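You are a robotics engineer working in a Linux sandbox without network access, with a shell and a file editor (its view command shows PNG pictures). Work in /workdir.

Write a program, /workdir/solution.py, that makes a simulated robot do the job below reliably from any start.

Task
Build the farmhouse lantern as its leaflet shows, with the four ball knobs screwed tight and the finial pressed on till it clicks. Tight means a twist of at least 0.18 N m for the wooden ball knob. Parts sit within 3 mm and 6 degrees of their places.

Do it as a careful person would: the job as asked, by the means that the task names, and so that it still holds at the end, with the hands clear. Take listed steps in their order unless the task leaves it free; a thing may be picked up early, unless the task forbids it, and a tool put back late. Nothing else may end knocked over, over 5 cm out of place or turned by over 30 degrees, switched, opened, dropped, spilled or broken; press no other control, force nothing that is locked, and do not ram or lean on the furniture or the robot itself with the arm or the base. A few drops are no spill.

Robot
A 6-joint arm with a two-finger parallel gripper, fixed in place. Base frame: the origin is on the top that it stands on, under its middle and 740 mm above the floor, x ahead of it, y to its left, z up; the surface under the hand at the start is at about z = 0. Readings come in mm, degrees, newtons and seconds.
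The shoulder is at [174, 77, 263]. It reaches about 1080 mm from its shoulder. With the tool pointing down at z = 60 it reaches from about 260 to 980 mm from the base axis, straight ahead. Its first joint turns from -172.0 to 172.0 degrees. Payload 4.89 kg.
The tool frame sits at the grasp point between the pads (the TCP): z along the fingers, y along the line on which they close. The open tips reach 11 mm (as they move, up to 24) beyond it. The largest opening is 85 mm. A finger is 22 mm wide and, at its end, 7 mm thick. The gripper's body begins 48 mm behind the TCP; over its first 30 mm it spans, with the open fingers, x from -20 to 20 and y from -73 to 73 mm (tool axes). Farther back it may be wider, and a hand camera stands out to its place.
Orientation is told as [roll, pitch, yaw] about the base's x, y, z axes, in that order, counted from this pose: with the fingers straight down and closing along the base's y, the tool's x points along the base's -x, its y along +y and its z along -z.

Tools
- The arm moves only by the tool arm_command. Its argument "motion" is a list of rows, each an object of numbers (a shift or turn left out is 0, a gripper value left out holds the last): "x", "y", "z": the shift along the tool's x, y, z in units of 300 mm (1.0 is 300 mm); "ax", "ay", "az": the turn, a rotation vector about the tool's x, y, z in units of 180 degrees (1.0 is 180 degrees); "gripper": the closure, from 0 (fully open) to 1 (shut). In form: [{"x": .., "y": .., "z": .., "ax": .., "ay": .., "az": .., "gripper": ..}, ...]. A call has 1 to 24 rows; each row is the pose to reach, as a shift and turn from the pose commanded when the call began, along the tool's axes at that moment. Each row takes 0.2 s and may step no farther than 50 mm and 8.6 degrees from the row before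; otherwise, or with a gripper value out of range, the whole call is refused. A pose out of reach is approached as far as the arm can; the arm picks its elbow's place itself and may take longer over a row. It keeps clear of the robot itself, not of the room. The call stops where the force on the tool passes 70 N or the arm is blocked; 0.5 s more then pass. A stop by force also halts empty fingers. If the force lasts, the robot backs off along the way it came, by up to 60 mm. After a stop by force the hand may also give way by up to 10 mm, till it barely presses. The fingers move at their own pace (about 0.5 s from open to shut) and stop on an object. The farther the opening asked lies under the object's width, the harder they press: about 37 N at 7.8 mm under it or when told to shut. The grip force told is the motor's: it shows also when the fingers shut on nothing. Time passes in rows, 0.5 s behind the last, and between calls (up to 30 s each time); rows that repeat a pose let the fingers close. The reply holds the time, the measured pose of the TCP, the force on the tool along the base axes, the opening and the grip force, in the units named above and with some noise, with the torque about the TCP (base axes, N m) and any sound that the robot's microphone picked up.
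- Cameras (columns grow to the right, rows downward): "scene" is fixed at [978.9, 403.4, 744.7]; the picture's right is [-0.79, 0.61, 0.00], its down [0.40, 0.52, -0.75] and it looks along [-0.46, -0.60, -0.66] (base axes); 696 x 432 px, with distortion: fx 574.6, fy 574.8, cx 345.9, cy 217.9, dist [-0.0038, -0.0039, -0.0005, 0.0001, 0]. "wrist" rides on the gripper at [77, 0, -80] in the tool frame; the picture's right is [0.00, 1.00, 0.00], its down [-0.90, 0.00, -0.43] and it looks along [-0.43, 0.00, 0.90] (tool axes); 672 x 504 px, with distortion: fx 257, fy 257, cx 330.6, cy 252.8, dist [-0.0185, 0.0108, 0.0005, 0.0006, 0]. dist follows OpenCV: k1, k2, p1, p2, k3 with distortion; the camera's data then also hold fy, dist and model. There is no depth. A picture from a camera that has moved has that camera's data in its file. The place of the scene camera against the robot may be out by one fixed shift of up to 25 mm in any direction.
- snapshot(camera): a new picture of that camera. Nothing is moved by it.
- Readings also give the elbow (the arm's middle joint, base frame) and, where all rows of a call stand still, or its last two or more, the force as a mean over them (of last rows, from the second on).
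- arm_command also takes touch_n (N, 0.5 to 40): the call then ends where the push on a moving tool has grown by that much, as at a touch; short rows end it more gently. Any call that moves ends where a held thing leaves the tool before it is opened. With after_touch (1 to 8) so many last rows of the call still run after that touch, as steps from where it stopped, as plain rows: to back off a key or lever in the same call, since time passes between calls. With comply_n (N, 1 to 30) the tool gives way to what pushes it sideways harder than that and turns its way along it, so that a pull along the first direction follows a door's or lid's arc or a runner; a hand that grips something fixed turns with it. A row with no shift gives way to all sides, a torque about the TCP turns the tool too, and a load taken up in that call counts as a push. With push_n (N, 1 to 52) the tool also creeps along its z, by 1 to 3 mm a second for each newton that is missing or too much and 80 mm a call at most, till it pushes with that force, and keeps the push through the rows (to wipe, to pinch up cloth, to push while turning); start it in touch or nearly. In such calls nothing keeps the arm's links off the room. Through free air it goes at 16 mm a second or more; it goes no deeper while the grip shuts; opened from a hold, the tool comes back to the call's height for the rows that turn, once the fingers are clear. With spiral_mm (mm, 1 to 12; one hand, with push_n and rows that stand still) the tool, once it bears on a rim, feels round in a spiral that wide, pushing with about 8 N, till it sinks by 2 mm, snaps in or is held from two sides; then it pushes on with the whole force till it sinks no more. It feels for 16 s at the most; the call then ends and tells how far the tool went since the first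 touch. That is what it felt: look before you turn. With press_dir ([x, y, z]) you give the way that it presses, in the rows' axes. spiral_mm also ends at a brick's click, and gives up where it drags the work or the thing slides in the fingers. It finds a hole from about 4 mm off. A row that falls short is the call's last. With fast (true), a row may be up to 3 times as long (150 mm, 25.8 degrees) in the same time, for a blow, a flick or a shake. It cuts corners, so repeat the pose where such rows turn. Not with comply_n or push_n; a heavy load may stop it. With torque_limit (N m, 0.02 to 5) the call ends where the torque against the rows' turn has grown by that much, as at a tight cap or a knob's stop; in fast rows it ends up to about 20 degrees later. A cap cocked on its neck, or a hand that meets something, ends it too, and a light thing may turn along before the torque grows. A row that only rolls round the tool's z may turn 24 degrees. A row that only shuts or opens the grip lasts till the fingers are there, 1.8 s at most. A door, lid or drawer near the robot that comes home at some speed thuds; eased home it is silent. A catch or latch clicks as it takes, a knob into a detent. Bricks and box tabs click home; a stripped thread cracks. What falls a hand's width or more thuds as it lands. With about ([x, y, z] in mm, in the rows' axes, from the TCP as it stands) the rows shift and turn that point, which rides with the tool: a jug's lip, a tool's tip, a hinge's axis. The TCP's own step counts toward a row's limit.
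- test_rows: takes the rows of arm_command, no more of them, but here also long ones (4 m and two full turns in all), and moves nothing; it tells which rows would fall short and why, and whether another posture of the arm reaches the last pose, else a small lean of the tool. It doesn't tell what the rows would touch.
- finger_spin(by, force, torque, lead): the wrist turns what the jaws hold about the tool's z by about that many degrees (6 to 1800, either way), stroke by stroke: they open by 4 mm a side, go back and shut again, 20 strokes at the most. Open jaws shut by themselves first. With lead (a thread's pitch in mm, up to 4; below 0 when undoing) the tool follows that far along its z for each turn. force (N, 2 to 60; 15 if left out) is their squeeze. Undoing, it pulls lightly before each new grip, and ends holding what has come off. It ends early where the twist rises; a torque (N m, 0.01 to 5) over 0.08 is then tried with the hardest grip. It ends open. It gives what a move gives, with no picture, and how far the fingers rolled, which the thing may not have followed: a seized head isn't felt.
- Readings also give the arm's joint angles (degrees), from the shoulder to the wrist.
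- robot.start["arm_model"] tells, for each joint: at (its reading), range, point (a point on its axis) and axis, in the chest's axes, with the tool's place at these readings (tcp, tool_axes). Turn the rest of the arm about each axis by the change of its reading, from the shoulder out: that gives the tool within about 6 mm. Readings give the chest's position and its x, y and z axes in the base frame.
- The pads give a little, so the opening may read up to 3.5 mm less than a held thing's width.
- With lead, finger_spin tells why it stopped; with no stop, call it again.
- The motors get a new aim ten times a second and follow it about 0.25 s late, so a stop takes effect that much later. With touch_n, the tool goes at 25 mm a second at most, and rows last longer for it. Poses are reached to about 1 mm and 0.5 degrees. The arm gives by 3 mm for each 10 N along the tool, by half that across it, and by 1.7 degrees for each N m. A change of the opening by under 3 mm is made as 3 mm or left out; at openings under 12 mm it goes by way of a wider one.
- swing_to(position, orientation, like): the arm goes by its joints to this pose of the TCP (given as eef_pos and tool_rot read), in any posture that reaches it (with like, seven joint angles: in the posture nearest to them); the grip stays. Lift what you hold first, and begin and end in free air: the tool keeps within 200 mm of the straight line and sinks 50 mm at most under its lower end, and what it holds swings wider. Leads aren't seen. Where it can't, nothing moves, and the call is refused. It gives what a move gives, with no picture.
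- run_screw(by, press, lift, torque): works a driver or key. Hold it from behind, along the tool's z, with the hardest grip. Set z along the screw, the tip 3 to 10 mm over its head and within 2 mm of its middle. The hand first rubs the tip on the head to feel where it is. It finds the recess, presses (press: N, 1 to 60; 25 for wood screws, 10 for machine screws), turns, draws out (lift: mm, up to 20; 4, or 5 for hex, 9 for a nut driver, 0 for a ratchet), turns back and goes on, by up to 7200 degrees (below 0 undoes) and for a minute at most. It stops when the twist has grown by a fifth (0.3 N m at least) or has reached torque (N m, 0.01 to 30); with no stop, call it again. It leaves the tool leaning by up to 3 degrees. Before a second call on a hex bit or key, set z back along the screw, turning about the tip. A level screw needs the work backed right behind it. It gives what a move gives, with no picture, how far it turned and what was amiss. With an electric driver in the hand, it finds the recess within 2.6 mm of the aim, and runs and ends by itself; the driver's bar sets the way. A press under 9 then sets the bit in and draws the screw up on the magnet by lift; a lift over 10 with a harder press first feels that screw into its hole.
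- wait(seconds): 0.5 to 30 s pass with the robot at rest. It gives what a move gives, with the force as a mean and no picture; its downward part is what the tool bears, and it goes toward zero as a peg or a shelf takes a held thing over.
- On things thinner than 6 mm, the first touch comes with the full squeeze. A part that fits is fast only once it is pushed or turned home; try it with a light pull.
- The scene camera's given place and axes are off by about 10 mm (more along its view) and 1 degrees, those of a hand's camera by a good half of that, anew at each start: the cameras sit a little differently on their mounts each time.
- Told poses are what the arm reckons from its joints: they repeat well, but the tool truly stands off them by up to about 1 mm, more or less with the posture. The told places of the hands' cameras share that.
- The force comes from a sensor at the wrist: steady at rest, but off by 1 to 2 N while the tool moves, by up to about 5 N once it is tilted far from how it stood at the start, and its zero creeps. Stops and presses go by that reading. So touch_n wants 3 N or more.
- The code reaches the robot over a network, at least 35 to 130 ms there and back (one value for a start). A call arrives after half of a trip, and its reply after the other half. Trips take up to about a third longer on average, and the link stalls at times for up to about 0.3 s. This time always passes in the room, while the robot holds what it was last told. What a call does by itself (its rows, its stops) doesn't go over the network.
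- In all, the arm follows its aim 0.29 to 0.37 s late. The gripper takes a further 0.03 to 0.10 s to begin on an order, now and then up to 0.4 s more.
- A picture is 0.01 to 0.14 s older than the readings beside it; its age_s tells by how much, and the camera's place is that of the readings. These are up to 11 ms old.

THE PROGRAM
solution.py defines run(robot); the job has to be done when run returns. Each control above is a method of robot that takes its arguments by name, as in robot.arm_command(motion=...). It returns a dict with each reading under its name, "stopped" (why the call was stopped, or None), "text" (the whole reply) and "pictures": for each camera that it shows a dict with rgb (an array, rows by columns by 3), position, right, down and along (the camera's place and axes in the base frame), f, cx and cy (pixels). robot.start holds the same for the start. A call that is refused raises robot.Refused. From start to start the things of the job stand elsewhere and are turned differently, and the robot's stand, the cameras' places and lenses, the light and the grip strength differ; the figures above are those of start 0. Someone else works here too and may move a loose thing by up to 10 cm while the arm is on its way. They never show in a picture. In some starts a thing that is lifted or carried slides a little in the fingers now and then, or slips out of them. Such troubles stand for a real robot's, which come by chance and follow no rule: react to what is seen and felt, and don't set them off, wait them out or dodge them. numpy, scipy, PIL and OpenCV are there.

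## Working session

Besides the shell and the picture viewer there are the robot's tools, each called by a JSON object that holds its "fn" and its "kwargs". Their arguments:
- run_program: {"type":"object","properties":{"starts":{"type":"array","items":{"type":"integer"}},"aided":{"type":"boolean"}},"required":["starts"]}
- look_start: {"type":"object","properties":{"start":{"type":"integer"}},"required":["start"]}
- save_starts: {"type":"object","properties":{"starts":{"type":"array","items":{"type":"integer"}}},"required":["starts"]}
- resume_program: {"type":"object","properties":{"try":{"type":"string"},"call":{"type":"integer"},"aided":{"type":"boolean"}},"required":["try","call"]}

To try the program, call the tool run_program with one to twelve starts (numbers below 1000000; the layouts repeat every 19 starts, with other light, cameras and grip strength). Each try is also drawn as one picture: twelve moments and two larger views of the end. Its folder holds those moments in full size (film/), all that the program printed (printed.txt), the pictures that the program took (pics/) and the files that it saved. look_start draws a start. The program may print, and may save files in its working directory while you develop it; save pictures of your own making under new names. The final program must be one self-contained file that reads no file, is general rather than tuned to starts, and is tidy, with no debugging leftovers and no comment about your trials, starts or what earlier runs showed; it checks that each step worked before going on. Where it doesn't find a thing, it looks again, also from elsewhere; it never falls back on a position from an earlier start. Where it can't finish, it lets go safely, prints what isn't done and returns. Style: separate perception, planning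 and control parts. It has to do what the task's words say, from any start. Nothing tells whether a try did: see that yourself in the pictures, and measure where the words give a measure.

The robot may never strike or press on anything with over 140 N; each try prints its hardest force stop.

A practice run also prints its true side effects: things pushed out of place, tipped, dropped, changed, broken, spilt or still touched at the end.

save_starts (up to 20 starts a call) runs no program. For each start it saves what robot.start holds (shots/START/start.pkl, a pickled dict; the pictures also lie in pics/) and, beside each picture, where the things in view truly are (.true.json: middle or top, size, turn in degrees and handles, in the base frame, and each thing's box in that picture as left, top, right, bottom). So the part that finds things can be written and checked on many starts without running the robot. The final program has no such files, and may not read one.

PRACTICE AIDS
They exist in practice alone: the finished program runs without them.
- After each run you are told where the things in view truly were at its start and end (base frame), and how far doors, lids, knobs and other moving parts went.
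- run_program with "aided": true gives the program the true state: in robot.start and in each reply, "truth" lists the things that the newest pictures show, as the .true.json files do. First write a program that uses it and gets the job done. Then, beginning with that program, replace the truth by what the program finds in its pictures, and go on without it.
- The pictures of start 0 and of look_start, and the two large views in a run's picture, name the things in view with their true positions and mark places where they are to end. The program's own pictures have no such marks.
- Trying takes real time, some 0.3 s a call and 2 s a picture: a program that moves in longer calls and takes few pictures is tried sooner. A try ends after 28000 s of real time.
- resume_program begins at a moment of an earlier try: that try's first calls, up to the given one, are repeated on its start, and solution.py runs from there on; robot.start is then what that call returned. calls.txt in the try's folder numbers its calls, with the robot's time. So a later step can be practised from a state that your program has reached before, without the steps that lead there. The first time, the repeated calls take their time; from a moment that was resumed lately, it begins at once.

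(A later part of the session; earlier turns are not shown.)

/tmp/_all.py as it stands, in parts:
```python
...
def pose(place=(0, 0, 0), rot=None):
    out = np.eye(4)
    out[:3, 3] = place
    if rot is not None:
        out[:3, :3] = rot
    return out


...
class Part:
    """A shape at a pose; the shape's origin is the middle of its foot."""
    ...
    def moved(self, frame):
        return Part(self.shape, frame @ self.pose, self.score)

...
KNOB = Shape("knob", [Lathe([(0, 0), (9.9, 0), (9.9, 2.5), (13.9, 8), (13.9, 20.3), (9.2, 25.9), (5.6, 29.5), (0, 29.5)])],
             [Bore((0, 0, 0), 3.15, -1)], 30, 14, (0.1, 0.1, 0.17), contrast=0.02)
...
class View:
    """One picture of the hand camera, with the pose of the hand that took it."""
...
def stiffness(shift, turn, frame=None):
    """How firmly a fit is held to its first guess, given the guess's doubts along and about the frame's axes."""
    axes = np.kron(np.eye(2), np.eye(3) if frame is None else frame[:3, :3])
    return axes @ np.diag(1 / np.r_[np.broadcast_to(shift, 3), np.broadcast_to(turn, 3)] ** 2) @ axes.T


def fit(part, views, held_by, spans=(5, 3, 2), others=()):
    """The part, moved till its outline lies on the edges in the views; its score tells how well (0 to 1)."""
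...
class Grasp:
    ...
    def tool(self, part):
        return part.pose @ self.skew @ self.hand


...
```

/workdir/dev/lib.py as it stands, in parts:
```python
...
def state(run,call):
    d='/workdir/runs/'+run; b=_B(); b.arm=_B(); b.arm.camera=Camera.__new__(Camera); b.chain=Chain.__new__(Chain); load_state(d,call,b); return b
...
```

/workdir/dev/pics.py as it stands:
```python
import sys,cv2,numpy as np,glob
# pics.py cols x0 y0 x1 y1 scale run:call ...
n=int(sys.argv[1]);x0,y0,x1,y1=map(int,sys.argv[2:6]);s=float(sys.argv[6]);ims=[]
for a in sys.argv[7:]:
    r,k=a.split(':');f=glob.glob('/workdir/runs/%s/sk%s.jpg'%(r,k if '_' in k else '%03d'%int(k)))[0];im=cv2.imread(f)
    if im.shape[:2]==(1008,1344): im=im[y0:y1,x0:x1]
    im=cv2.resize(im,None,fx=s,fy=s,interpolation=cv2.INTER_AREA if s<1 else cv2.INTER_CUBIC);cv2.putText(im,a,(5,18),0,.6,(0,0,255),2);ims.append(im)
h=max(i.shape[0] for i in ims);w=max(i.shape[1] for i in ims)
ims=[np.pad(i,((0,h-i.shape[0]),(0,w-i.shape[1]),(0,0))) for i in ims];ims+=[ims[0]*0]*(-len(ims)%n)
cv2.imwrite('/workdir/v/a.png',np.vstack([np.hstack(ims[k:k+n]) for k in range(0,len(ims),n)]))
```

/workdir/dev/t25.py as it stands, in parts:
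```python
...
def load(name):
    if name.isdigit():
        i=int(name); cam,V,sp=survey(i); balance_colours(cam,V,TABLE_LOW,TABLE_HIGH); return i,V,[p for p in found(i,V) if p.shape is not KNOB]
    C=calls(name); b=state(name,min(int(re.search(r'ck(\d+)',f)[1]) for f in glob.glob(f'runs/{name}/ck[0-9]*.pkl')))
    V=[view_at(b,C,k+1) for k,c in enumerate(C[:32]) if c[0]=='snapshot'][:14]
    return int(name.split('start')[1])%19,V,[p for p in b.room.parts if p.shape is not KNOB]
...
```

```bash
cd /workdir; cat > dev/t41.py <<'E'
exec(open('/workdir/dev/lib.py').read())
K=pickle.load(open('/tmp/knobviews.pkl','rb'))
def mk(b,p,r):
    p=dict(p); p['rgb']=cv2.imdecode(p['rgb'],1); return View(b.arm.camera,p,r['eef_pos'],r['opening'])
def new_fit(part,view,contrast,spans):
    KNOB.contrast=contrast
    doubts = stiffness((3, 1, 1.5), (0.7, 0.3, 0.7), view.tool)
    best=None
    for sink in (0,3,6):
        for x in (0,-3,3):
            o=fit(part.moved(view.tool@pose((x,0,sink))),[view],doubts,spans)
            if best is None or o.score>best.score+0.05: best=o
    KNOB.contrast=0.02
    return best
ims=[]
for run,k,prior,delta,sc,left,p,r,ck,gp,gr in K:
    b=state(run,ck); v=mk(b,p,r); g=mk(b,gp,gr)
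    part=Part(KNOB,pose(prior,np.diag([1.,-1,-1])))
    res=[]
    for vv,f in ((v,fit_held),(v,lambda a,w:new_fit(a,w,0.05,(5,3,2))),(g,lambda a,w:new_fit(a,w,0.05,(5,3,2))),(v,lambda a,w:new_fit(a,w,0.1,(5,3,2)))):
        o=f(part,vv); res.append((o.score,o.moved(inv(vv.tool)).pose[:3,3]-prior))
    if max(np.linalg.norm(x[1]) for x in res)>1.8:
        print(run[4:],k,' | '.join('%.2f %5.1f %5.1f'%(s,d[0],d[2]) for s,d in res),left)
E
export OMP_NUM_THREADS=1 OPENBLAS_NUM_THREADS=1; time python dev/t41.py; grep -n "contrast" src/1*.py
```

```text
start19 561 0.62   0.3  -2.2 | 0.51   0.2  -2.1 | 0.59  -0.2  -1.7 | 0.37   0.1  -2.0 [12.82, 12.6]
start19 568 0.73   3.9  -0.2 | 0.68   3.9  -0.2 | 0.61   3.7   0.2 | 0.56   3.9  -0.2 [13.02, 12.52]
start19 575 0.74   3.4   0.2 | 0.68   3.4   0.2 | 0.60   3.6   0.4 | 0.55   3.5   0.2 [12.48, 11.95]
start19 582 0.72   3.5   0.3 | 0.66   3.7   0.1 | 0.61   3.8   0.6 | 0.54   3.5   0.3 [6.4]
start19 629 0.62   0.4  -1.8 | 0.49   0.3  -1.8 | 0.59  -0.6  -0.4 | 0.36   0.2  -1.6 [17.65, 17.38]
start19 636 0.27  -5.9   0.1 | 0.14  -3.3   0.2 | 0.58  -0.6   0.7 | 0.03  -1.1  -0.4 [18.41, 18.6]
start19 643 0.44   0.7   0.7 | 0.30   0.8   0.6 | 0.31   6.3   5.6 | 0.17   0.9   0.5 [18.29, 18.4]
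start19 650 0.43   1.0  -0.1 | 0.34  -2.5   5.6 | 0.31   6.2   5.7 | 0.18   1.1  -0.1 [18.97, 18.96]
start19 657 0.49   1.0   0.4 | 0.34   1.1   0.3 | 0.34   6.6   5.6 | 0.19   1.2   0.2 [19.12, 19.11]
start19 664 0.45   0.7   0.6 | 0.30   0.8   0.5 | 0.37   6.6   5.5 | 0.16   0.8   0.5 [19.01, 18.91]
start19 715 0.26  -6.4  -0.4 | 0.15  -3.4  -0.3 | 0.66  -0.1   0.3 | 0.02  -1.1  -0.4 [18.73, 18.62]
start19 722 0.48  -0.8   0.7 | 0.38  -0.8   0.7 | 0.56   7.3   3.4 | 0.28  -0.7   0.6 [17.75, 18.03]
start19 729 0.47   0.2   0.5 | 0.39   0.2   0.5 | 0.33   3.4   7.6 | 0.25   0.2   0.4 [17.14, 17.14]
start19 736 0.51   0.4   0.7 | 0.39   0.4   0.6 | 0.34   3.8   7.5 | 0.25   0.5   0.5 [17.04, 17.02]
start19 743 0.49   0.4   0.7 | 0.38   0.4   0.7 | 0.33   3.8   7.5 | 0.30  -3.1   6.2 [14.9, 14.51]
start19 794 0.34  -7.6  -0.2 | 0.11  -0.4   0.3 | 0.67  -0.6   0.5 | 0.05   0.7   0.3 [20.38, 20.28]
start19 801 0.45   0.7  -0.1 | 0.32   0.8  -0.3 | 0.59   7.2   3.9 | 0.19   0.6  -0.0 [14.56, 14.46]
start19 808 0.48   0.4   0.6 | 0.40   0.5   0.5 | 0.36   4.9   4.0 | 0.29   0.5   0.7 [13.88, 13.66]
start19 815 0.52   0.5   0.3 | 0.45   0.6   0.2 | 0.36   5.0   3.7 | 0.30   0.4   0.5 [13.45, 13.06]
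start19 822 0.47   0.5   0.5 | 0.40   0.6   0.2 | 0.37   5.1   3.4 | 0.30   0.6   0.4 [12.62, 12.64]
start19 866 0.62   0.4  -1.9 | 0.52   0.4  -1.9 | 0.64   0.1  -1.2 | 0.38   0.4  -1.9 [15.28, 15.28]
start19 873 0.21  -5.8  -0.2 | 0.09   0.5  -0.5 | 0.66  -0.2   0.2 | 0.03   0.8   0.1 [16.32, 16.02]
start19 880 0.38   0.1   1.8 | 0.33   0.3   1.3 | 0.18   4.4   0.5 | 0.24   0.4   1.1 [10.23, 9.95]
start19 887 0.38   1.1   1.0 | 0.33   0.9   1.3 | 0.31   5.4   6.2 | 0.22   1.3   0.4 [11.34, 11.04]
start19 894 0.47  -2.4   5.8 | 0.37  -1.0   4.0 | 0.32   5.5   6.3 | 0.27  -2.7   6.1 [15.14, 13.37]
start19 901 0.40   1.2   0.9 | 0.37  -0.3   2.8 | 0.32   5.6   6.5 | 0.25   1.3   0.6 [14.27, 12.99]
start19 945 0.63   0.4  -1.8 | 0.51   0.4  -1.8 | 0.66  -0.1  -0.9 | 0.38   0.3  -1.7 [16.5, 16.5]
start19 952 0.27  -6.9  -0.9 | 0.11   0.6  -0.2 | 0.66  -0.2   0.2 | 0.04   0.5  -0.1 [18.72, 18.64]
start19 959 0.49  -1.5   0.9 | 0.39  -1.5   0.7 | 0.56   7.3   3.5 | 0.29  -1.4   0.7 [18.02, 17.72]
start19 966 0.46  -0.6   1.2 | 0.37  -0.6   1.1 | 0.34   4.7   6.8 | 0.26  -0.4   0.8 [17.05, 16.67]
start19 973 0.44  -0.0   1.2 | 0.42  -3.0   5.9 | 0.33   5.3   6.8 | 0.28  -2.9   5.8 [16.62, 16.61]
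start19 980 0.48   0.2   0.9 | 0.39   0.4   0.6 | 0.35   5.2   6.9 | 0.25   0.4   0.5 [16.85, 16.26]
start19 1024 0.62   0.8  -2.1 | 0.49   0.7  -2.0 | 0.65   0.1  -1.1 | 0.36   0.5  -1.9 [24.2, 23.31]
start19 1031 0.48  -5.7  -0.9 | 0.34  -6.1  -0.2 | 0.66  -0.2   0.1 | 0.23  -6.1  -0.4 [22.01, 21.02]
start19 1038 0.47  -1.3  -0.7 | 0.38  -1.5  -0.3 | 0.66   5.9   0.3 | 0.27  -1.4  -0.4 [20.52, 20.41]
start19 1045 0.48  -2.8   4.5 | 0.38   0.1   0.2 | 0.61   6.9   1.3 | 0.25   0.1   0.2 [19.75, 19.74]
start19 1052 0.48   0.4   0.2 | 0.36   0.4   0.2 | 0.57   7.4   1.0 | 0.22   0.5   0.1 [18.98, 18.65]
start19 1059 0.46   0.5   0.0 | 0.36   0.5   0.0 | 0.57   7.5   0.9 | 0.25   0.4   0.2 [18.28, 18.38]
start19 1103 0.67   0.9  -1.7 | 0.53   0.8  -1.6 | 0.65   0.0  -0.5 | 0.38   0.7  -1.5 [25.0, 22.31]
start19 1110 0.49  -7.1  -0.2 | 0.10   0.9   0.3 | 0.66  -0.6   0.5 | 0.05   0.8   0.3 [22.65, 22.73]
start19 1117 0.53  -4.5   6.2 | 0.37  -0.8   0.1 | 0.63   5.4   1.9 | 0.25  -1.1   0.6 [21.3, 20.97]
start19 1124 0.51  -0.7   1.1 | 0.41  -0.6   1.0 | 0.61   6.8   1.1 | 0.28  -0.6   1.0 [19.54, 19.64]
start19 1131 0.52  -0.1   1.2 | 0.39  -0.0   1.0 | 0.57   7.5   0.7 | 0.26   0.1   0.8 [18.54, 18.47]
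start19 1138 0.48   0.1   0.6 | 0.39   0.2   0.5 | 0.33   4.5   3.3 | 0.27   0.2   0.4 [17.72, 17.7]
start22 571 0.50  -3.2   5.8 | 0.73   0.4  -1.1 | 0.63  -0.3  -0.3 | 0.67   0.4  -1.0 [6.46]
start30 1021 0.64  -1.7  -0.7 | 0.59  -1.7  -0.7 | 0.53  -1.7  -1.0 | 0.48  -1.7  -0.7 [11.38, 10.78]
start10 466 0.69   1.0  -1.7 | 0.66   1.0  -1.7 | 0.65  -0.2  -0.4 | 0.60   1.0  -1.7 [6.74]
start10 497 0.70  -3.4  -0.2 | 0.64  -3.6  -0.1 | 0.56  -3.7  -0.0 | 0.52  -3.4  -0.3 [9.93, 5.83]
start34 489 0.59  -2.2  -1.8 | 0.49  -2.1  -1.9 | 0.62  -0.9   0.3 | 0.38  -1.8  -2.1 [10.72, 10.44]
start34 496 0.63   1.2  -1.1 | 0.57   1.5  -1.4 | 0.62   2.0   1.5 | 0.47   1.7  -1.5 [8.84, 5.96]
start35 770 0.68  -1.5  -1.4 | 0.67  -1.5  -1.4 | 0.59  -2.7  -0.1 | 0.62  -1.4  -1.4 [6.99]
start7 619 0.70   1.1  -1.4 | 0.68   1.1  -1.4 | 0.60   0.6  -0.8 | 0.64   1.1  -1.4 [6.83]
start9 552 0.66   1.4  -1.5 | 0.64   1.5  -1.5 | 0.51   0.2  -0.3 | 0.60   1.4  -1.5 [6.7]
start41 536 0.72   1.0  -1.6 | 0.70   1.0  -1.6 | 0.61  -0.3   0.3 | 0.63   1.0  -1.6 [7.65]
start41 598 0.60  -1.2  -2.7 | 0.53  -1.2  -2.6 | 0.55  -0.1  -0.2 | 0.41  -1.3  -2.5 [10.07, 5.77]
start43 588 0.65   0.7   7.9 | 0.64   0.7   7.9 | 0.53   0.0  -0.3 | 0.57   0.9   7.8 [8.25]
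start44 418 0.73   0.5  -1.7 | 0.72   0.5  -1.8 | 0.68  -0.3  -0.8 | 0.66   0.5  -1.8 [6.68]
start52 511 0.65   0.9  -1.8 | 0.61   0.9  -1.8 | 0.51  -0.4  -0.2 | 0.52   0.9  -1.8 [11.32, 7.22]
start52 577 0.68   4.1  -1.4 | 0.62   4.1  -1.4 | 0.51   3.0   1.1 | 0.49   4.1  -1.4 [6.27]
start52 608 0.57   1.3  -4.5 | 0.53   1.2  -4.3 | 0.49   0.4  -2.6 | 0.42  -1.0   0.0 [11.16, 6.05]
start54 538 0.65   4.2  -0.0 | 0.60   4.4  -0.2 | 0.58   4.1  -0.1 | 0.50   4.4  -0.3 [5.87]
start54 614 0.72   1.4  -2.4 | 0.69   1.4  -2.4 | 0.57  -0.1  -0.4 | 0.61   1.4  -2.4 [6.99]
start61 511 0.71   0.4  -1.8 | 0.67   0.4  -1.8 | 0.52  -1.0  -0.1 | 0.58   0.4  -1.8 [7.16]
start61 542 0.71   1.2  -1.9 | 0.69   1.2  -1.9 | 0.47  -0.2  -0.2 | 0.63   1.2  -1.9 [11.22, 7.21]
start61 664 0.67   0.8  -2.2 | 0.66   0.8  -2.2 | 0.57   0.0  -1.4 | 0.56   0.8  -2.2 [6.93]
start68 988 0.68   1.1  -1.7 | 0.66   1.1  -1.7 | 0.59   0.1  -0.5 | 0.60   1.1  -1.6 [6.62]
start71 598 0.65  -1.9   1.2 | 0.64   0.1  -2.8 | 0.66  -0.6  -0.1 | 0.60   0.1  -2.8 [6.65]
start74 597 0.71   0.9  -1.6 | 0.67   0.9  -1.6 | 0.56  -0.2  -0.4 | 0.63   0.9  -1.6 [6.65]
start75 470 0.66   0.3  -2.9 | 0.64   0.3  -2.9 | 0.67  -0.1  -0.4 | 0.58   0.3  -2.9 [6.36]
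start75 523 0.68   1.0  -1.9 | 0.67   1.0  -1.9 | 0.56   0.2  -0.8 | 0.63   1.0  -1.8 [6.85]
src/11_solids.py:113:    contrast: float = 0.04    # an edge of this strength counts half
src/12_kit.py:28:             [Bore((0, 0, 0), 3.15, -1)], 30, 14, (0.1, 0.1, 0.17), contrast=0.02)
real	0m33.229s
user	0m32.477s
sys	0m0.358s
```

```bash
cd /workdir; cat > dev/t41.py <<'E'
exec(open('/workdir/dev/lib.py').read())
K=pickle.load(open('/tmp/knobviews.pkl','rb'))
def mk(b,p,r):
    p=dict(p); p['rgb']=cv2.imdecode(p['rgb'],1); return View(b.arm.camera,p,r['eef_pos'],r['opening'])
def new_fit(part,view,contrast,spans):
    KNOB.contrast=contrast
    doubts = stiffness((3, 1, 1.5), (0.7, 0.3, 0.7), view.tool)
    O=[fit(part.moved(view.tool@pose((x,0,sink))),[view],doubts,spans) for sink in (0,4,8) for x in (0,-3,3)]
    KNOB.contrast=0.02
    return max(O,key=lambda o:o.score-0.01*np.linalg.norm(o.middle-part.moved(view.tool).middle))
for run,k,prior,delta,sc,left,p,r,ck,gp,gr in K:
    if run=='021_start19': continue
    b=state(run,ck); v=mk(b,p,r); g=mk(b,gp,gr)
    part=Part(KNOB,pose(prior,np.diag([1.,-1,-1])))
    res=[(sc,delta)]
    for vv,f in ((v,lambda a,w:new_fit(a,w,0.02,(5,3,2))),(v,lambda a,w:new_fit(a,w,0.05,(5,3,2)))):
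        o=f(part,vv); res.append((o.score,o.moved(inv(vv.tool)).pose[:3,3]-prior))
    if np.ptp([x[1] for x in res],axis=0).max()>0.6:
        print(run[4:],k,' | '.join('%.2f %5.1f %5.1f'%(s,d[0],d[2]) for s,d in res),left)
E
export OMP_NUM_THREADS=1 OPENBLAS_NUM_THREADS=1; time python dev/t41.py; awk '/===== 13/{f=1} /===== 14/{f=0} f' runs/024_start68/log.txt | grep -v "\] rows" | cut -c1-200 | head -50
```

```text
start34 489 0.63  -2.7  -1.4 | 0.56  -3.7   0.1 | 0.49  -2.1  -1.9 [10.72, 10.44]
start60 528 0.54  -2.8   5.8 | 0.74   0.5  -0.9 | 0.72   0.5  -0.9 [5.77]
start71 598 0.65   0.1  -2.8 | 0.65  -1.9   1.2 | 0.64   0.1  -2.8 [6.65]
[611] ===== 13 rail [  0. -50. 144.] clock 927.4
[617] examine rail [ 173.2 -118.6   14.7] tilt 7.2 hd 89.0 sc 0.82 -> rail [ 173.6 -118.7   15.8] tilt 4.3 hd 88.8 sc 0.01 2
[629] look about [ 173.18 -118.59    0.  ] ['rail [ 173.3 -118.3   14.6] tilt 7.0 hd 88.9 sc 0.67']
[635] examine rail [ 173.3 -118.3   14.6] tilt 7.0 hd 88.9 sc 0.67 -> rail [ 173.5 -118.2   15.8] tilt 8.2 hd 88.9 sc 0.01 2
[647] look about [ 173.32 -118.27    0.  ] ['rail [ 173.2 -118.4   14.6] tilt 6.8 hd 88.9 sc 0.66']
[653] examine rail [ 173.2 -118.4   14.6] tilt 6.8 hd 88.9 sc 0.66 -> rail [ 173.8 -118.2   16.2] tilt 7.7 hd 88.7 sc 0.01 2
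[665] look about [ 173.24 -118.4     0.  ] ['rail [ 173.2 -118.5   14.5] tilt 6.9 hd 88.9 sc 0.66']
[671] examine rail [ 173.2 -118.5   14.5] tilt 6.9 hd 88.9 sc 0.66 -> rail [ 173.6 -118.3   16.4] tilt 5.0 hd 88.9 sc 0.01 2
[683] look about [ 173.24 -118.45    0.  ] ['rail [ 173.3 -118.3   14.8] tilt 7.0 hd 88.9 sc 0.66']
[689] examine rail [ 173.3 -118.3   14.8] tilt 7.0 hd 88.9 sc 0.66 -> rail [ 173.6 -118.3   15.2] tilt 6.9 hd 88.9 sc 0.01 2
[701] look about [ 173.31 -118.33    0.  ] ['rail [ 173.2 -118.5   14.4] tilt 7.0 hd 89.0 sc 0.69']
[707] examine rail [ 173.2 -118.5   14.4] tilt 7.0 hd 89.0 sc 0.69 -> rail [ 173.8 -118.5   16.1] tilt 4.7 hd 88.8 sc 0.01 2
[719] look about [ 173.2 -118.5    0. ] ['rail [ 173.3 -118.3   14.8] tilt 6.9 hd 88.9 sc 0.66']
[725] examine rail [ 173.3 -118.3   14.8] tilt 6.9 hd 88.9 sc 0.66 -> rail [ 173.6 -118.6   15.8] tilt 4.8 hd 88.9 sc 0.01 2
[737] look about [ 173.25 -118.31    0.  ] ['rail [ 173.3 -118.4   14.9] tilt 7.0 hd 88.9 sc 0.65']
[743] examine rail [ 173.3 -118.4   14.9] tilt 7.0 hd 88.9 sc 0.65 -> rail [ 174.  -118.5   16.2] tilt 7.2 hd 88.8 sc 0.02 2
[755] look about [ 173.33 -118.4     0.  ] ['rail [ 173.4 -118.4   14.6] tilt 6.9 hd 88.9 sc 0.67']
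[761] examine rail [ 173.4 -118.4   14.6] tilt 6.9 hd 88.9 sc 0.67 -> rail [ 173.7 -118.4   15.5] tilt 7.7 hd 88.9 sc 0.01 2
[773] look about [ 173.35 -118.37    0.  ] ['rail [ 173.3 -118.4   14.4] tilt 6.9 hd 88.9 sc 0.65']
[779] examine rail [ 173.3 -118.4   14.4] tilt 6.9 hd 88.9 sc 0.65 -> rail [ 173.5 -117.4   18.9] tilt 3.7 hd 88.8 sc 0.01 2
[791] look about [ 173.27 -118.38    0.  ] ['rail [ 173.2 -118.3   14.8] tilt 7.1 hd 89.0 sc 0.67']
[801] examine rail [ 173.2 -118.3   14.8] tilt 7.1 hd 89.0 sc 0.67 -> rail [ 173.2 -118.6   15.2] tilt 7.2 hd 88.8 sc 0.72 2
[801] tow rail [ 173.2 -118.6   15.2] tilt 7.2 hd 88.8 sc 0.72 [179.4  -68.82  42.44] [86.6 50.   0. ] rail [232.  -58.9   7. ] tilt 0.0 hd 54.6 sc 0.00
[802] test would fall short: row 14 (row 14: the arm would meet the robot's body; short by 49.0 mm and 0.0 degrees; no clear posture reaches the last pose from here) [179.4  -68.82  42.44]
[802] TROUBLE a pose is out of the robot's reach
[816] lantern base [ 380.3 -250.2   98. ] tilt 0.1 hd 1.0 sc 0.69 -> base [ 380.6 -250.6   97.8] tilt 0.1 hd 0.9 sc 0.69 4
[826] examine rail [ 173.2 -118.6   15.2] tilt 7.2 hd 88.8 sc 0.72 -> rail [ 173.  -118.4   14.9] tilt 7.0 hd 88.8 sc 0.72 2
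[826] tow rail [ 173.  -118.4   14.9] tilt 7.0 hd 88.8 sc 0.72 [178.41 -70.63  42.44] [86.6 50.   0. ] rail [231.8 -58.7   7. ] tilt 0.0 hd 54.6 sc 0.00
[846] examine rail [231.8 -58.7   7. ] tilt 0.0 hd 54.6 sc 0.72 -> rail [231.9 -61.8   7.2] tilt 1.0 hd 57.5 sc 0.77 4
[846] look about [202.41 -88.56   0.  ] []
[852] examine rail [231.9 -61.8   7.2] tilt 1.0 hd 57.5 sc 0.77 -> rail [231.6 -61.3   6.9] tilt 0.3 hd 57.5 sc 0.77 2
[852] plan rail [231.6 -61.3   6.9] tilt 0.3 hd 57.5 sc 0.77 merit -2 lean 48 rail [ 602.6 -288.    16. ] tilt 0.0 hd 60.0 sc 0.00
[855] pregrasp rail [231.6 -61.3   6.9] tilt 0.3 hd 57.5 sc 0.77 -> rail [231.8 -61.1   7. ] tilt 0.3 hd 57.5 sc 0.76
[859] gripped 0.81 24.0 [0.18 0.15 0.06]
[865] down [0.37 0.42 0.22]
[873] examine rail [ 602.6 -288.    16. ] tilt 0.0 hd 60.0 sc 1.00 -> rail [ 602.7 -288.1   16.2] tilt 0.5 hd 60.1 sc 0.86 2
[873] plan rail [ 602.7 -288.1   16.2] tilt 0.5 hd 60.1 sc 0.86 merit 14 lean 0 None
[876] pregrasp rail [ 602.7 -288.1   16.2] tilt 0.5 hd 60.1 sc 0.86 -> rail [ 602.6 -288.    16.2] tilt 0.4 hd 60.0 sc 0.86
[880] gripped 0.86 24.0 [ 0.26  0.21 -0.23]
[886] sight held 0.83 [-0.39  0.3  26.75] [ 0.27  0.3  -0.3 ] [ 0.05 -0.1   0.05] base 0.70 [0.1  0.21 0.  ] [-0.06  0.16  0.02]
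[888] left 0.61 rise 34.0 short 0.0 [-0.15 -0.35  0.61]
[891] placed 0.71 [-0.38 -0.53 -0.39] 0.58
real	0m16.351s
user	0m15.883s
sys	0m0.237s
```

```bash
cd /workdir; python dev/pics.py 1 0 0 1344 1008 1 024_start68:617 024_start68:801; sed -n 1,148p src/22_search.py; cat dev/raw.py;  awk '/^\[61[2-7]\]/ || /^\[(79[2-9]|80[01])\]/' runs/024_start68/log.txt | cut -c1-150
```

```text
class Chart:
    """The views laid flat on level planes over a region: what lies in such a plane is sharp there."""
    STEP = 1.5

    def __init__(self, views, low, high):
        self.views, self.low = views, np.array(low, float)
        x, y = (np.arange(a, b, self.STEP) for a, b in zip(low, high))
        self.grid = np.dstack(np.meshgrid(x, y))
        self._edges, self._tones = {}, {}

    def cell(self, place):
        column, row = np.round((np.asarray(place)[..., :2] - self.low) / self.STEP).astype(int).T
        return np.clip(row, 0, len(self.grid) - 1), np.clip(column, 0, self.grid.shape[1] - 1)

    def layers(self, height):
        """For each view: the window of the chart that it sees steeply, its tones there and their weight."""
        for view in self.views:
            reach = 1.25 * (view.eye[2] - height)
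            rows, columns = self.cell([view.eye[:2] - reach, view.eye[:2] + reach])
            window = np.s_[rows[0]:rows[1] + 1, columns[0]:columns[1] + 1]
            grid = self.grid[window]
            if min(grid.shape[:2]) > 8:
                points = np.dstack([grid, np.full(grid.shape[:2], height)])
                pixels = view.project(points)
                steepness = unit(view.eye - points)[..., 2]
                seen = cv2.erode(view.sample(pixels, view.free), np.ones((5, 5), np.uint8))
                yield window, view.sample(pixels), (seen * np.maximum(steepness - 0.62, 0) ** 1.5).astype(np.float32)

    def edges(self, height):
        """Edge strength and direction (as a doubled angle), averaged over the views."""
        if height not in self._edges:
            total, weights = np.zeros(self.grid.shape[:2], np.complex64), np.full(self.grid.shape[:2], 0.02, np.float32)
            for window, tones, weight in self.layers(height):
                slope = (cv2.Sobel(tones, -1, 1, 0) + 1j * cv2.Sobel(tones, -1, 0, 1)) / 8
                doubled = (slope ** 2).sum(2)
                total[window] += weight * doubled / (abs(doubled) + 0.045 ** 2)
                weights[window] += weight
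            self._edges[height] = total / weights
        return self._edges[height]

    def tones(self, height):
        """Tones averaged over the views; not a number where nothing was seen."""
        if height not in self._tones:
            total, weights = np.zeros((*self.grid.shape[:2], 3), np.float32), np.zeros((*self.grid.shape[:2], 1), np.float32)
            for window, tones, weight in self.layers(height):
                total[window] += weight[..., None] * tones
                weights[window] += weight[..., None]
            self._tones[height] = total / np.where(weights > 1e-3, weights, np.nan)
        return self._tones[height]

    def matches(self, rest, count):
        """Parts that rest so, at the places where the chart looks most like them."""
        best, which, choices = np.zeros(self.grid.shape[:2], np.float32), np.zeros(self.grid.shape[:2], int), []
        for floor in FLOORS:
            edges = self.edges(5.0 * round((floor + rest.mark) / 5.0))
            for yaw in rest.yaws:
                part = rest.part((0, 0), floor, yaw)
                stencil = self.stencil(part, floor + rest.mark)
                likeness = cv2.filter2D(edges.real, -1, stencil.real) + cv2.filter2D(edges.imag, -1, stencil.imag)
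                which[likeness > best] = len(choices)
                best = np.maximum(best, likeness)
                choices.append((floor, yaw))
        tones = np.nan_to_num(self.tones(5.0 * round((FLOORS[1] + rest.mark) / 5.0)), nan=9.0)
        best *= rest.shape.resembles(cv2.blur(tones, (int(0.5 * rest.width / self.STEP) | 1,) * 2))
        apart = int(rest.width / self.STEP) | 1
        rows, columns = np.nonzero((best == cv2.dilate(best, np.ones((apart, apart)))) & (best > 0.12))
        order = np.argsort(-best[rows, columns])[:count]
        return [rest.part(self.grid[cell], *choices[which[cell]]) for cell in zip(rows[order], columns[order])]

    def stencil(self, part, height):
        """The part's outline near that height as seen from above, drawn the way edges() draws edges."""
        points, tangents = part.edges((30.0, 20.0, 3000.0))
        keep = (abs(points[:, 2] - height) < 9) & (abs(tangents[:, 2]) < 0.7)
        half = int(abs(points[keep, :2]).max() / self.STEP) + 4
        stencil = np.zeros((2 * half + 1, 2 * half + 1), np.complex64)
        columns, rows = (np.round(points[keep, :2] / self.STEP).astype(int) + half).T
        np.add.at(stencil, (rows, columns), np.exp(2j * np.arctan2(tangents[keep, 0], -tangents[keep, 1])) / keep.sum())
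        return ndimage.gaussian_filter(stencil, 0.7)


def balance_colours(camera, views, low, high):
    """Takes the grey mat as the measure of all colours."""
    tones = Chart(views, low, high).tones(FLOORS[1]).reshape(-1, 3)
    tones = tones[np.isfinite(tones[:, 0])]
    warmth = tones[:, 1] + tones[:, 2]
    greys = tones[warmth < np.percentile(warmth, 40)]
    light, red, yellow = np.median(greys[greys[:, 0] > np.median(greys[:, 0]) - 0.15], axis=0)
    camera.cast = camera.cast + np.float32(light + np.array([2 * red + yellow, yellow - red, -red - 2 * yellow]) / 3)
    for view in views:
        view.refresh()


def best_views(part, views, count=5):
    """The views that show the part largest."""
    corners = part.middle + 0.6 * part.shape.radius * np.array([EX, -EX, EY, -EY, 0 * EZ])
    showing = [view for view in views if view.sees(view.project(corners)).sum() >= 4]
    return sorted(showing, key=lambda view: np.linalg.norm(view.eye - part.middle))[:count]


def colour_match(part, views, others=()):
    """How well the colour inside the part's outline suits its shape (0 to 1)."""
    tones = []
    for view in views:
        points = visible_outline(part, view, others)[0]
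        if len(points) >= 6:
            points = (points + points[np.arange(len(points)) * 7 % len(points)]) / 2
            pixels = view.project(points[part.distance(points) < 0.5])
            if len(pixels):
                tones.append(view.sample(pixels)[view.sees(pixels)])
    return float(part.shape.resembles(np.median(np.vstack(tones), axis=0))) if tones else 0.0


def shadow_depth(knob, views):
    """How much darker the floor is close round a knob than a little farther out."""
    ring, depths = np.array([level(way) for way in range(0, 360, 10)]), []
    for view in views:
        near, far = (knob.middle + radius * ring - KNOB.radius * EZ for radius in (14, 30))
        shown = np.linalg.norm(np.cross(unit(near - view.eye), knob.middle - view.eye), axis=1) > KNOB.radius + 1.5
        near, far = view.project(near), view.project(far)
        depths += list((view.sample(far) - view.sample(near))[shown & view.sees(near) & view.sees(far), 0])
    return np.percentile(depths or [0], 35)


def likelihood(part, views, others):
    """How well a part's colour, and a knob's shadow, bear out its outline (0 to 1)."""
    shadow = np.clip(0.6 + 2.5 * shadow_depth(part, views), 0.6, 1) if part.shape is KNOB else 1
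    return shadow * colour_match(part, views, others) ** 0.25


def overlaps(first, second):
    return bool(min(first.distance(second.middle[None])[0] - min(second.shape.radius, 12),
                    second.distance(first.middle[None])[0] - min(first.shape.radius, 12)) < -5
                or np.linalg.norm((first.middle - second.middle)[:2]) < 15)


def tidied(part):
    """The same part in a plainer frame: right way up where both ends are alike; if round, square or with y level."""
    if part.shape in (RAIL, SPINDLE) and part.axis[2] < 0:
        part = Part(part.shape, part.pose @ pose((0, 0, part.shape.height), spin(EX, 180)), part.score)
    if part.shape in GRIPS and GRIPS[part.shape].turns is ROUND:
        square = np.radians(part.tilt) * part.shape.radius < 3.5 and np.radians(part.tilt) * part.shape.height < 8
        rot = np.eye(3) if square else spin(EZ, heading(part.axis)) @ spin(EY, part.tilt)
        part = part.turned(rot @ part.pose[:3, :3].T, part.middle)
    return part


import sys,pickle,cv2,numpy as np
# raw.py run cols x0 y0 x1 y1 scale call ...
C=pickle.load(open('/workdir/runs/%s/calls.pkl'%sys.argv[1],'rb'))[1]
n,x0,y0,x1,y1=map(int,sys.argv[2:7]);s=float(sys.argv[7]);ims=[]
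for k in sys.argv[8:]:
    im=cv2.imdecode(C[int(k)-1][2]['pictures']['wrist']['rgb'],1)[y0:y1,x0:x1,::-1]
    im=cv2.resize((255*(im/255.)**.7).astype('u1'),None,fx=s,fy=s,interpolation=cv2.INTER_CUBIC);cv2.putText(im,k,(5,18),0,.6,(0,0,255),2);ims.append(im)
ims+=[ims[0]*0]*(-len(ims)%n)
cv2.imwrite('/workdir/v/a.png',np.vstack([np.hstack(ims[k:k+n]) for k in range(0,len(ims),n)]))
[613] rows 10 85.3 {} [ 173.2 -168.6  152.8] err [ 0.02  0.27 -0.03  0.1   0.08  0.17] F [0.5, -0.4, 1.4] op 85.1 None 
[616] rows 6 85.3 {} [ 223.9 -118.6  152.2] err [ 0.44 -0.01 -0.63  0.   -0.2  -0.17] F [0.3, -0.8, 0.5] op 85.1 None 
[617] examine rail [ 173.2 -118.6   14.7] tilt 7.2 hd 89.0 sc 0.82 -> rail [ 173.6 -118.7   15.8] tilt 4.3 hd 88.8 sc 0.01 2
[793] rows 22 85.3 {} [ 253.4 -175.7  232.8] err [ 0.74 -0.2  -0.46  0.22  0.09 -0.19] F [1.0, -0.8, 1.4] op 85.1 None 
[794] rows 22 None {} [ 198.7 -183.4  152.7] err [ 0.27 -0.24 -0.21 -0.12 -0.15  0.06] F [0.0, -0.6, 1.2] op 85.1 None 
[795] rows 13 None {} [ 173.  -168.5  152.4] err [-0.25  0.05 -0.51  0.04  0.12  0.22] F [1.1, 0.0, 0.8] op 85.1 None 
[798] rows 22 85.3 {} [ 205.1 -159.1  152.7] err [-0.23 -0.14 -0.08 -0.2   0.28 -0.14] F [-0.2, -0.5, 0.8] op 85.1 None 
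[799] rows 22 None {} [ 221.6 -133.1  211.5] err [-0.3  -0.21 -0.12  0.02 -0.22 -0.09] F [0.1, -0.4, 0.5] op 85.1 None 
[800] rows 11 None {} [ 223.6 -118.6  152.9] err [ 0.08 -0.33 -0.01  0.06 -0.2   0.22] F [0.0, -0.7, 0.9] op 85.1 None 
[801] examine rail [ 173.2 -118.3   14.8] tilt 7.1 hd 89.0 sc 0.67 -> rail [ 173.2 -118.6   15.2] tilt 7.2 hd 88.8 sc 0.72 2
[801] tow rail [ 173.2 -118.6   15.2] tilt 7.2 hd 88.8 sc 0.72 [179.4  -68.82  42.44] [86.6 50.   0. ] rail [232.  -58.9   7. ] tilt 0.0 hd 54.6 sc 0.
```

View /workdir/v/a.png

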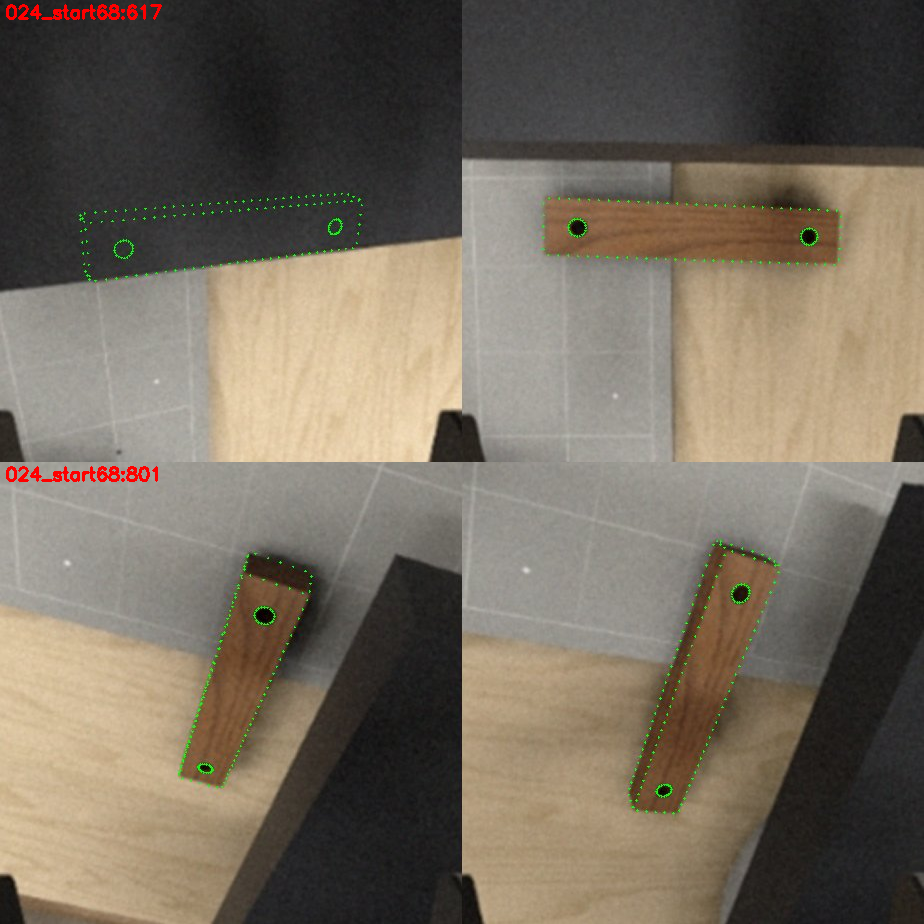

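```bash
cd /workdir; for s in 71 72 74; do awk '/===== 19/{f=1} f' runs/024_start$s/log.txt | grep -E "pregrasp|TROUBLE|plan|examine" | cut -c1-190 | head -9; echo; done; awk '/===== 15/{f=1} /===== 16/{f=0} f' runs/024_start74/log.txt | grep -v "\] rows" | cut -c1-170; sed -n 100,197p src/11_solids.py
```

```text
[698] examine finial [ 683.4 -294.8   20.1] tilt 88.4 hd 158.4 sc 0.81 -> finial [ 684.3 -292.4   20.1] tilt 89.9 hd 159.1 sc 0.77 2
[698] plan finial [ 684.3 -292.4   20.1] tilt 89.9 hd 159.1 sc 0.77 merit 21 lean 0 finial [ 678.  -296.5   20. ] tilt 90.0 hd 90.0 sc 0.00
[701] pregrasp finial [ 684.3 -292.4   20.1] tilt 89.9 hd 159.1 sc 0.77 -> finial [ 684.2 -292.3   20.1] tilt 89.9 hd 159.5 sc 0.81
[717] examine finial [ 678.  -296.5   20. ] tilt 90.0 hd 90.0 sc 1.00 -> finial [ 678.4 -296.7   20.1] tilt 89.0 hd 89.7 sc 0.77 2
[717] plan finial [ 678.4 -296.7   20.1] tilt 89.0 hd 89.7 sc 0.77 merit 19 lean 45 finial [ 678.  -296.5   30. ] tilt 0.0 hd 90.0 sc 0.00
[720] pregrasp finial [ 678.4 -296.7   20.1] tilt 89.0 hd 89.7 sc 0.77 -> finial [ 678.1 -296.7   20. ] tilt 89.3 hd 90.3 sc 0.37
[720] TROUBLE the finial is no longer where it was
[746] examine finial [ 678.4 -296.7   20.1] tilt 89.0 hd 89.7 sc 0.77 -> finial [ 678.3 -296.5   19.9] tilt 89.5 hd 89.6 sc 0.69 4
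[752] examine finial [ 678.3 -296.5   19.9] tilt 89.5 hd 89.6 sc 0.69 -> finial [ 678.5 -296.5   20.2] tilt 88.9 hd 89.8 sc 0.75 2

[681] examine finial [ 844.9 -422.1   19.7] tilt 87.9 hd 132.1 sc 0.67 -> finial [ 844.7 -422.5   20.3] tilt 89.7 hd 131.9 sc 0.81 2
[681] plan finial [ 844.7 -422.5   20.3] tilt 89.7 hd 131.9 sc 0.81 merit 19 lean 45 finial [ 681.5 -350.5   30. ] tilt 0.0 hd 60.0 sc 0.00
[684] pregrasp finial [ 844.7 -422.5   20.3] tilt 89.7 hd 131.9 sc 0.81 -> finial [ 844.5 -422.2   20. ] tilt 90.0 hd 132.5 sc 0.39
[684] TROUBLE the finial is no longer where it was
[710] examine finial [ 844.7 -422.5   20.3] tilt 89.7 hd 131.9 sc 0.81 -> finial [ 844.6 -422.2   20.3] tilt 90.1 hd 131.8 sc 0.79 4
[716] examine finial [ 844.6 -422.2   20.3] tilt 90.1 hd 131.8 sc 0.79 -> finial [ 844.8 -422.4   19.7] tilt 89.8 hd 132.1 sc 0.85 2
[716] plan finial [ 844.8 -422.4   19.7] tilt 89.8 hd 132.1 sc 0.85 merit 17 lean 35 finial [ 681.5 -350.5   30. ] tilt 0.0 hd -150.0 sc 0.00
[719] pregrasp finial [ 844.8 -422.4   19.7] tilt 89.8 hd 132.1 sc 0.85 -> finial [ 844.9 -422.7   19.6] tilt 90.0 hd 132.6 sc 0.59
[736] examine finial [ 681.5 -350.5   30. ] tilt 0.0 hd -0.0 sc 1.00 -> finial [ 681.3 -350.2   30.9] tilt 0.0 hd -0.0 sc 0.63 2

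[613] examine finial [ 745.9 -397.1   20.2] tilt 88.2 hd 113.8 sc 0.75 -> finial [ 748.  -396.1   19.9] tilt 89.7 hd 113.8 sc 0.85 2
[613] plan finial [ 748.  -396.1   19.9] tilt 89.7 hd 113.8 sc 0.85 merit 21 lean 0 finial [ 676. -371.   20.] tilt 90.0 hd 60.0 sc 0.00
[616] pregrasp finial [ 748.  -396.1   19.9] tilt 89.7 hd 113.8 sc 0.85 -> finial [ 748.2 -396.2   19.9] tilt 89.7 hd 113.8 sc 0.86
[632] examine finial [ 676. -371.   20.] tilt 90.0 hd 60.0 sc 1.00 -> finial [ 676.1 -371.    20.1] tilt 90.1 hd 60.2 sc 0.87 2
[632] plan finial [ 676.1 -371.    20.1] tilt 90.1 hd 60.2 sc 0.87 merit 18 lean 40 finial [ 676. -371.   30.] tilt 0.0 hd 30.0 sc 0.00
[635] pregrasp finial [ 676.1 -371.    20.1] tilt 90.1 hd 60.2 sc 0.87 -> finial [ 676.5 -370.4   19.9] tilt 90.3 hd 60.6 sc 0.47
[635] TROUBLE the finial is no longer where it was
[661] examine finial [ 676.1 -371.    20.1] tilt 90.1 hd 60.2 sc 0.87 -> finial [ 676.1 -371.1   20. ] tilt 88.7 hd 60.4 sc 0.82 4
[667] examine finial [ 676.1 -371.1   20. ] tilt 88.7 hd 60.4 sc 0.82 -> finial [ 675.9 -371.1   19.8] tilt 89.5 hd 60.5 sc 0.80 2

[418] ===== 15 knob [ 50.  50. 166.] clock 622.2
[427] examine knob [ 784.4 -200.7   20.4] tilt 0.0 hd -0.0 sc 0.75 -> knob [ 783.6 -201.2   24. ] tilt 0.0 hd -0.0 sc 0.64 3
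[427] plan knob [ 783.6 -201.2   24. ] tilt 0.0 hd -0.0 sc 0.64 merit 14 lean 0 None
[430] pregrasp knob [ 783.6 -201.2   24. ] tilt 0.0 hd -0.0 sc 0.64 -> knob [ 783.6 -201.    23.8] tilt 0.1 hd 0.0 sc 0.63
[434] gripped 0.71 27.6 [ 0.16  0.16 -0.73]
[439] pin 0.71 [ 1.13 -0.77  0.  ]
[439] sight held 0.70 [ 0.71  0.17 33.39] [ 0.09  0.17 -0.51] [0.06 0.01 0.  ] base 0.69 [ 0.65 -0.16 -0.14] [ 0.02 -0.08  0.32]
[441] left 6.74 rise 12.0 short 0 [0.38 0.2  6.74]
[442] spin 1440 0.26 [512.  -72.3 205.6] -171.88 F [0.0, 0.3, -0.3] M [-0.03, -0.02, 0.01] op 41.5 None ['fingers rolled: 1110.0', 'strokes: 7']
[444] spin 1440 0.26 [512.8 -71.8 202.7] -171.77 F [0.6, 0.0, -0.4] M [0.01, 0.07, 0.01] op 41.5 None ['fingers rolled: 900.0', 'strokes: 6']
[446] spin 1440 0.26 [514.  -71.8 202.3] -4.82 F [0.1, -0.2, -0.2] M [0.04, 0.0, -0.01] op 41.5 the twist at the wrist rose to the torque asked for ['fingers rolled: 181.
[449] placed 0.60 [2.4  1.93 1.64] 2.26
[449] TROUBLE the knob is not firmly on its seat
[461] lantern base [ 484.7 -142.3   95.8] tilt 2.9 hd 23.0 sc 0.77 -> base [ 484.7 -138.3   96. ] tilt 3.1 hd 21.4 sc 0.69 4
[470] placed 0.74 [ 0.18 -0.31 -0.26] 0.79
    def edges(self, eye):
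        count = len(self.points) if unit(eye - self.place)[2] * self.facing > 0.25 else 0
        return self.points[:count], self.tangents[:count]


@dataclass(eq=False)
class Shape:
    name: str
    solids: list
    bores: list
    height: float
    radius: float
    tone: tuple               # as View.tones gives it
    contrast: float = 0.04    # an edge of this strength counts half

    def surface(self):
        return np.vstack([solid.surface(4.0) for solid in self.solids])

    def resembles(self, tones):
        return np.nan_to_num(np.exp(-0.5 * (((tones - self.tone) / (0.35, 0.07, 0.07)) ** 2).sum(-1)))

    def distance(self, points):
        return np.min([solid.distance(points) for solid in self.solids], axis=0)

    def edges(self, eye):
        points, tangents = zip(*(piece.edges(eye) for piece in self.solids + self.bores))
        return np.vstack(points), np.vstack(tangents)


class Assembly(Shape):
    """Parts that are joined, taken as one shape."""

    def __init__(self, parts):
        self.surface = np.vstack([part.surface for part in parts])
        super().__init__("assembly", parts, [], self.surface[:, 2].max(), parts[0].shape.radius, parts[0].shape.tone)

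    def resembles(self, tones):
        return 1.0

    def distance(self, points):
        return np.min([part.distance(points, 1.0) for part in self.solids], axis=0)

    def edges(self, eye):
        return tuple(array[::1 + len(self.solids) // 5] for array in super().edges(eye))


@dataclass(eq=False)
class Part:
    """A shape at a pose; the shape's origin is the middle of its foot."""
    shape: Shape
    pose: np.ndarray
    score: float = 0.0

    @property
    def axis(self):
        return self.pose[:3, 2]

    @property
    def middle(self):
        return self.at(self.shape.height / 2)

    @property
    def tilt(self):
        return angle_between(self.axis, EZ)

    @property
    def surface(self):
        return apply(self.pose, self.shape.surface)

    def at(self, height, x=0.0, y=0.0):
        return apply(self.pose, (x, y, height))

    def edges(self, eye):
        points, tangents = self.shape.edges(apply(inv(self.pose), eye))
        return apply(self.pose, points), tangents @ self.pose[:3, :3].T

    def moved(self, frame):
        return Part(self.shape, frame @ self.pose, self.score)

    def turned(self, rot, pivot):
        return self.moved(about(pivot, rot))

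    def distance(self, points, exact=40.0):
        """Distance from the part's surface; beyond the exact range it may be told too small."""
        local = apply(inv(self.pose), points)
        out = np.maximum(np.hypot(local[..., 0], local[..., 1]) - self.shape.radius,
                         np.maximum(-local[..., 2], local[..., 2] - self.shape.height))
        near = out < exact
        if near.any():
            out[near] = self.shape.distance(local[near])
        return out


def resting(shape, rot, place):
    """A part so turned, with its middle over a place and its lowest point at the place's height."""
    frame = pose(-rot[:, 2] * shape.height / 2 * (1, 1, 0), rot)
    return Part(shape, shifted(frame, place - apply(frame, shape.surface)[:, 2].min() * EZ))
```

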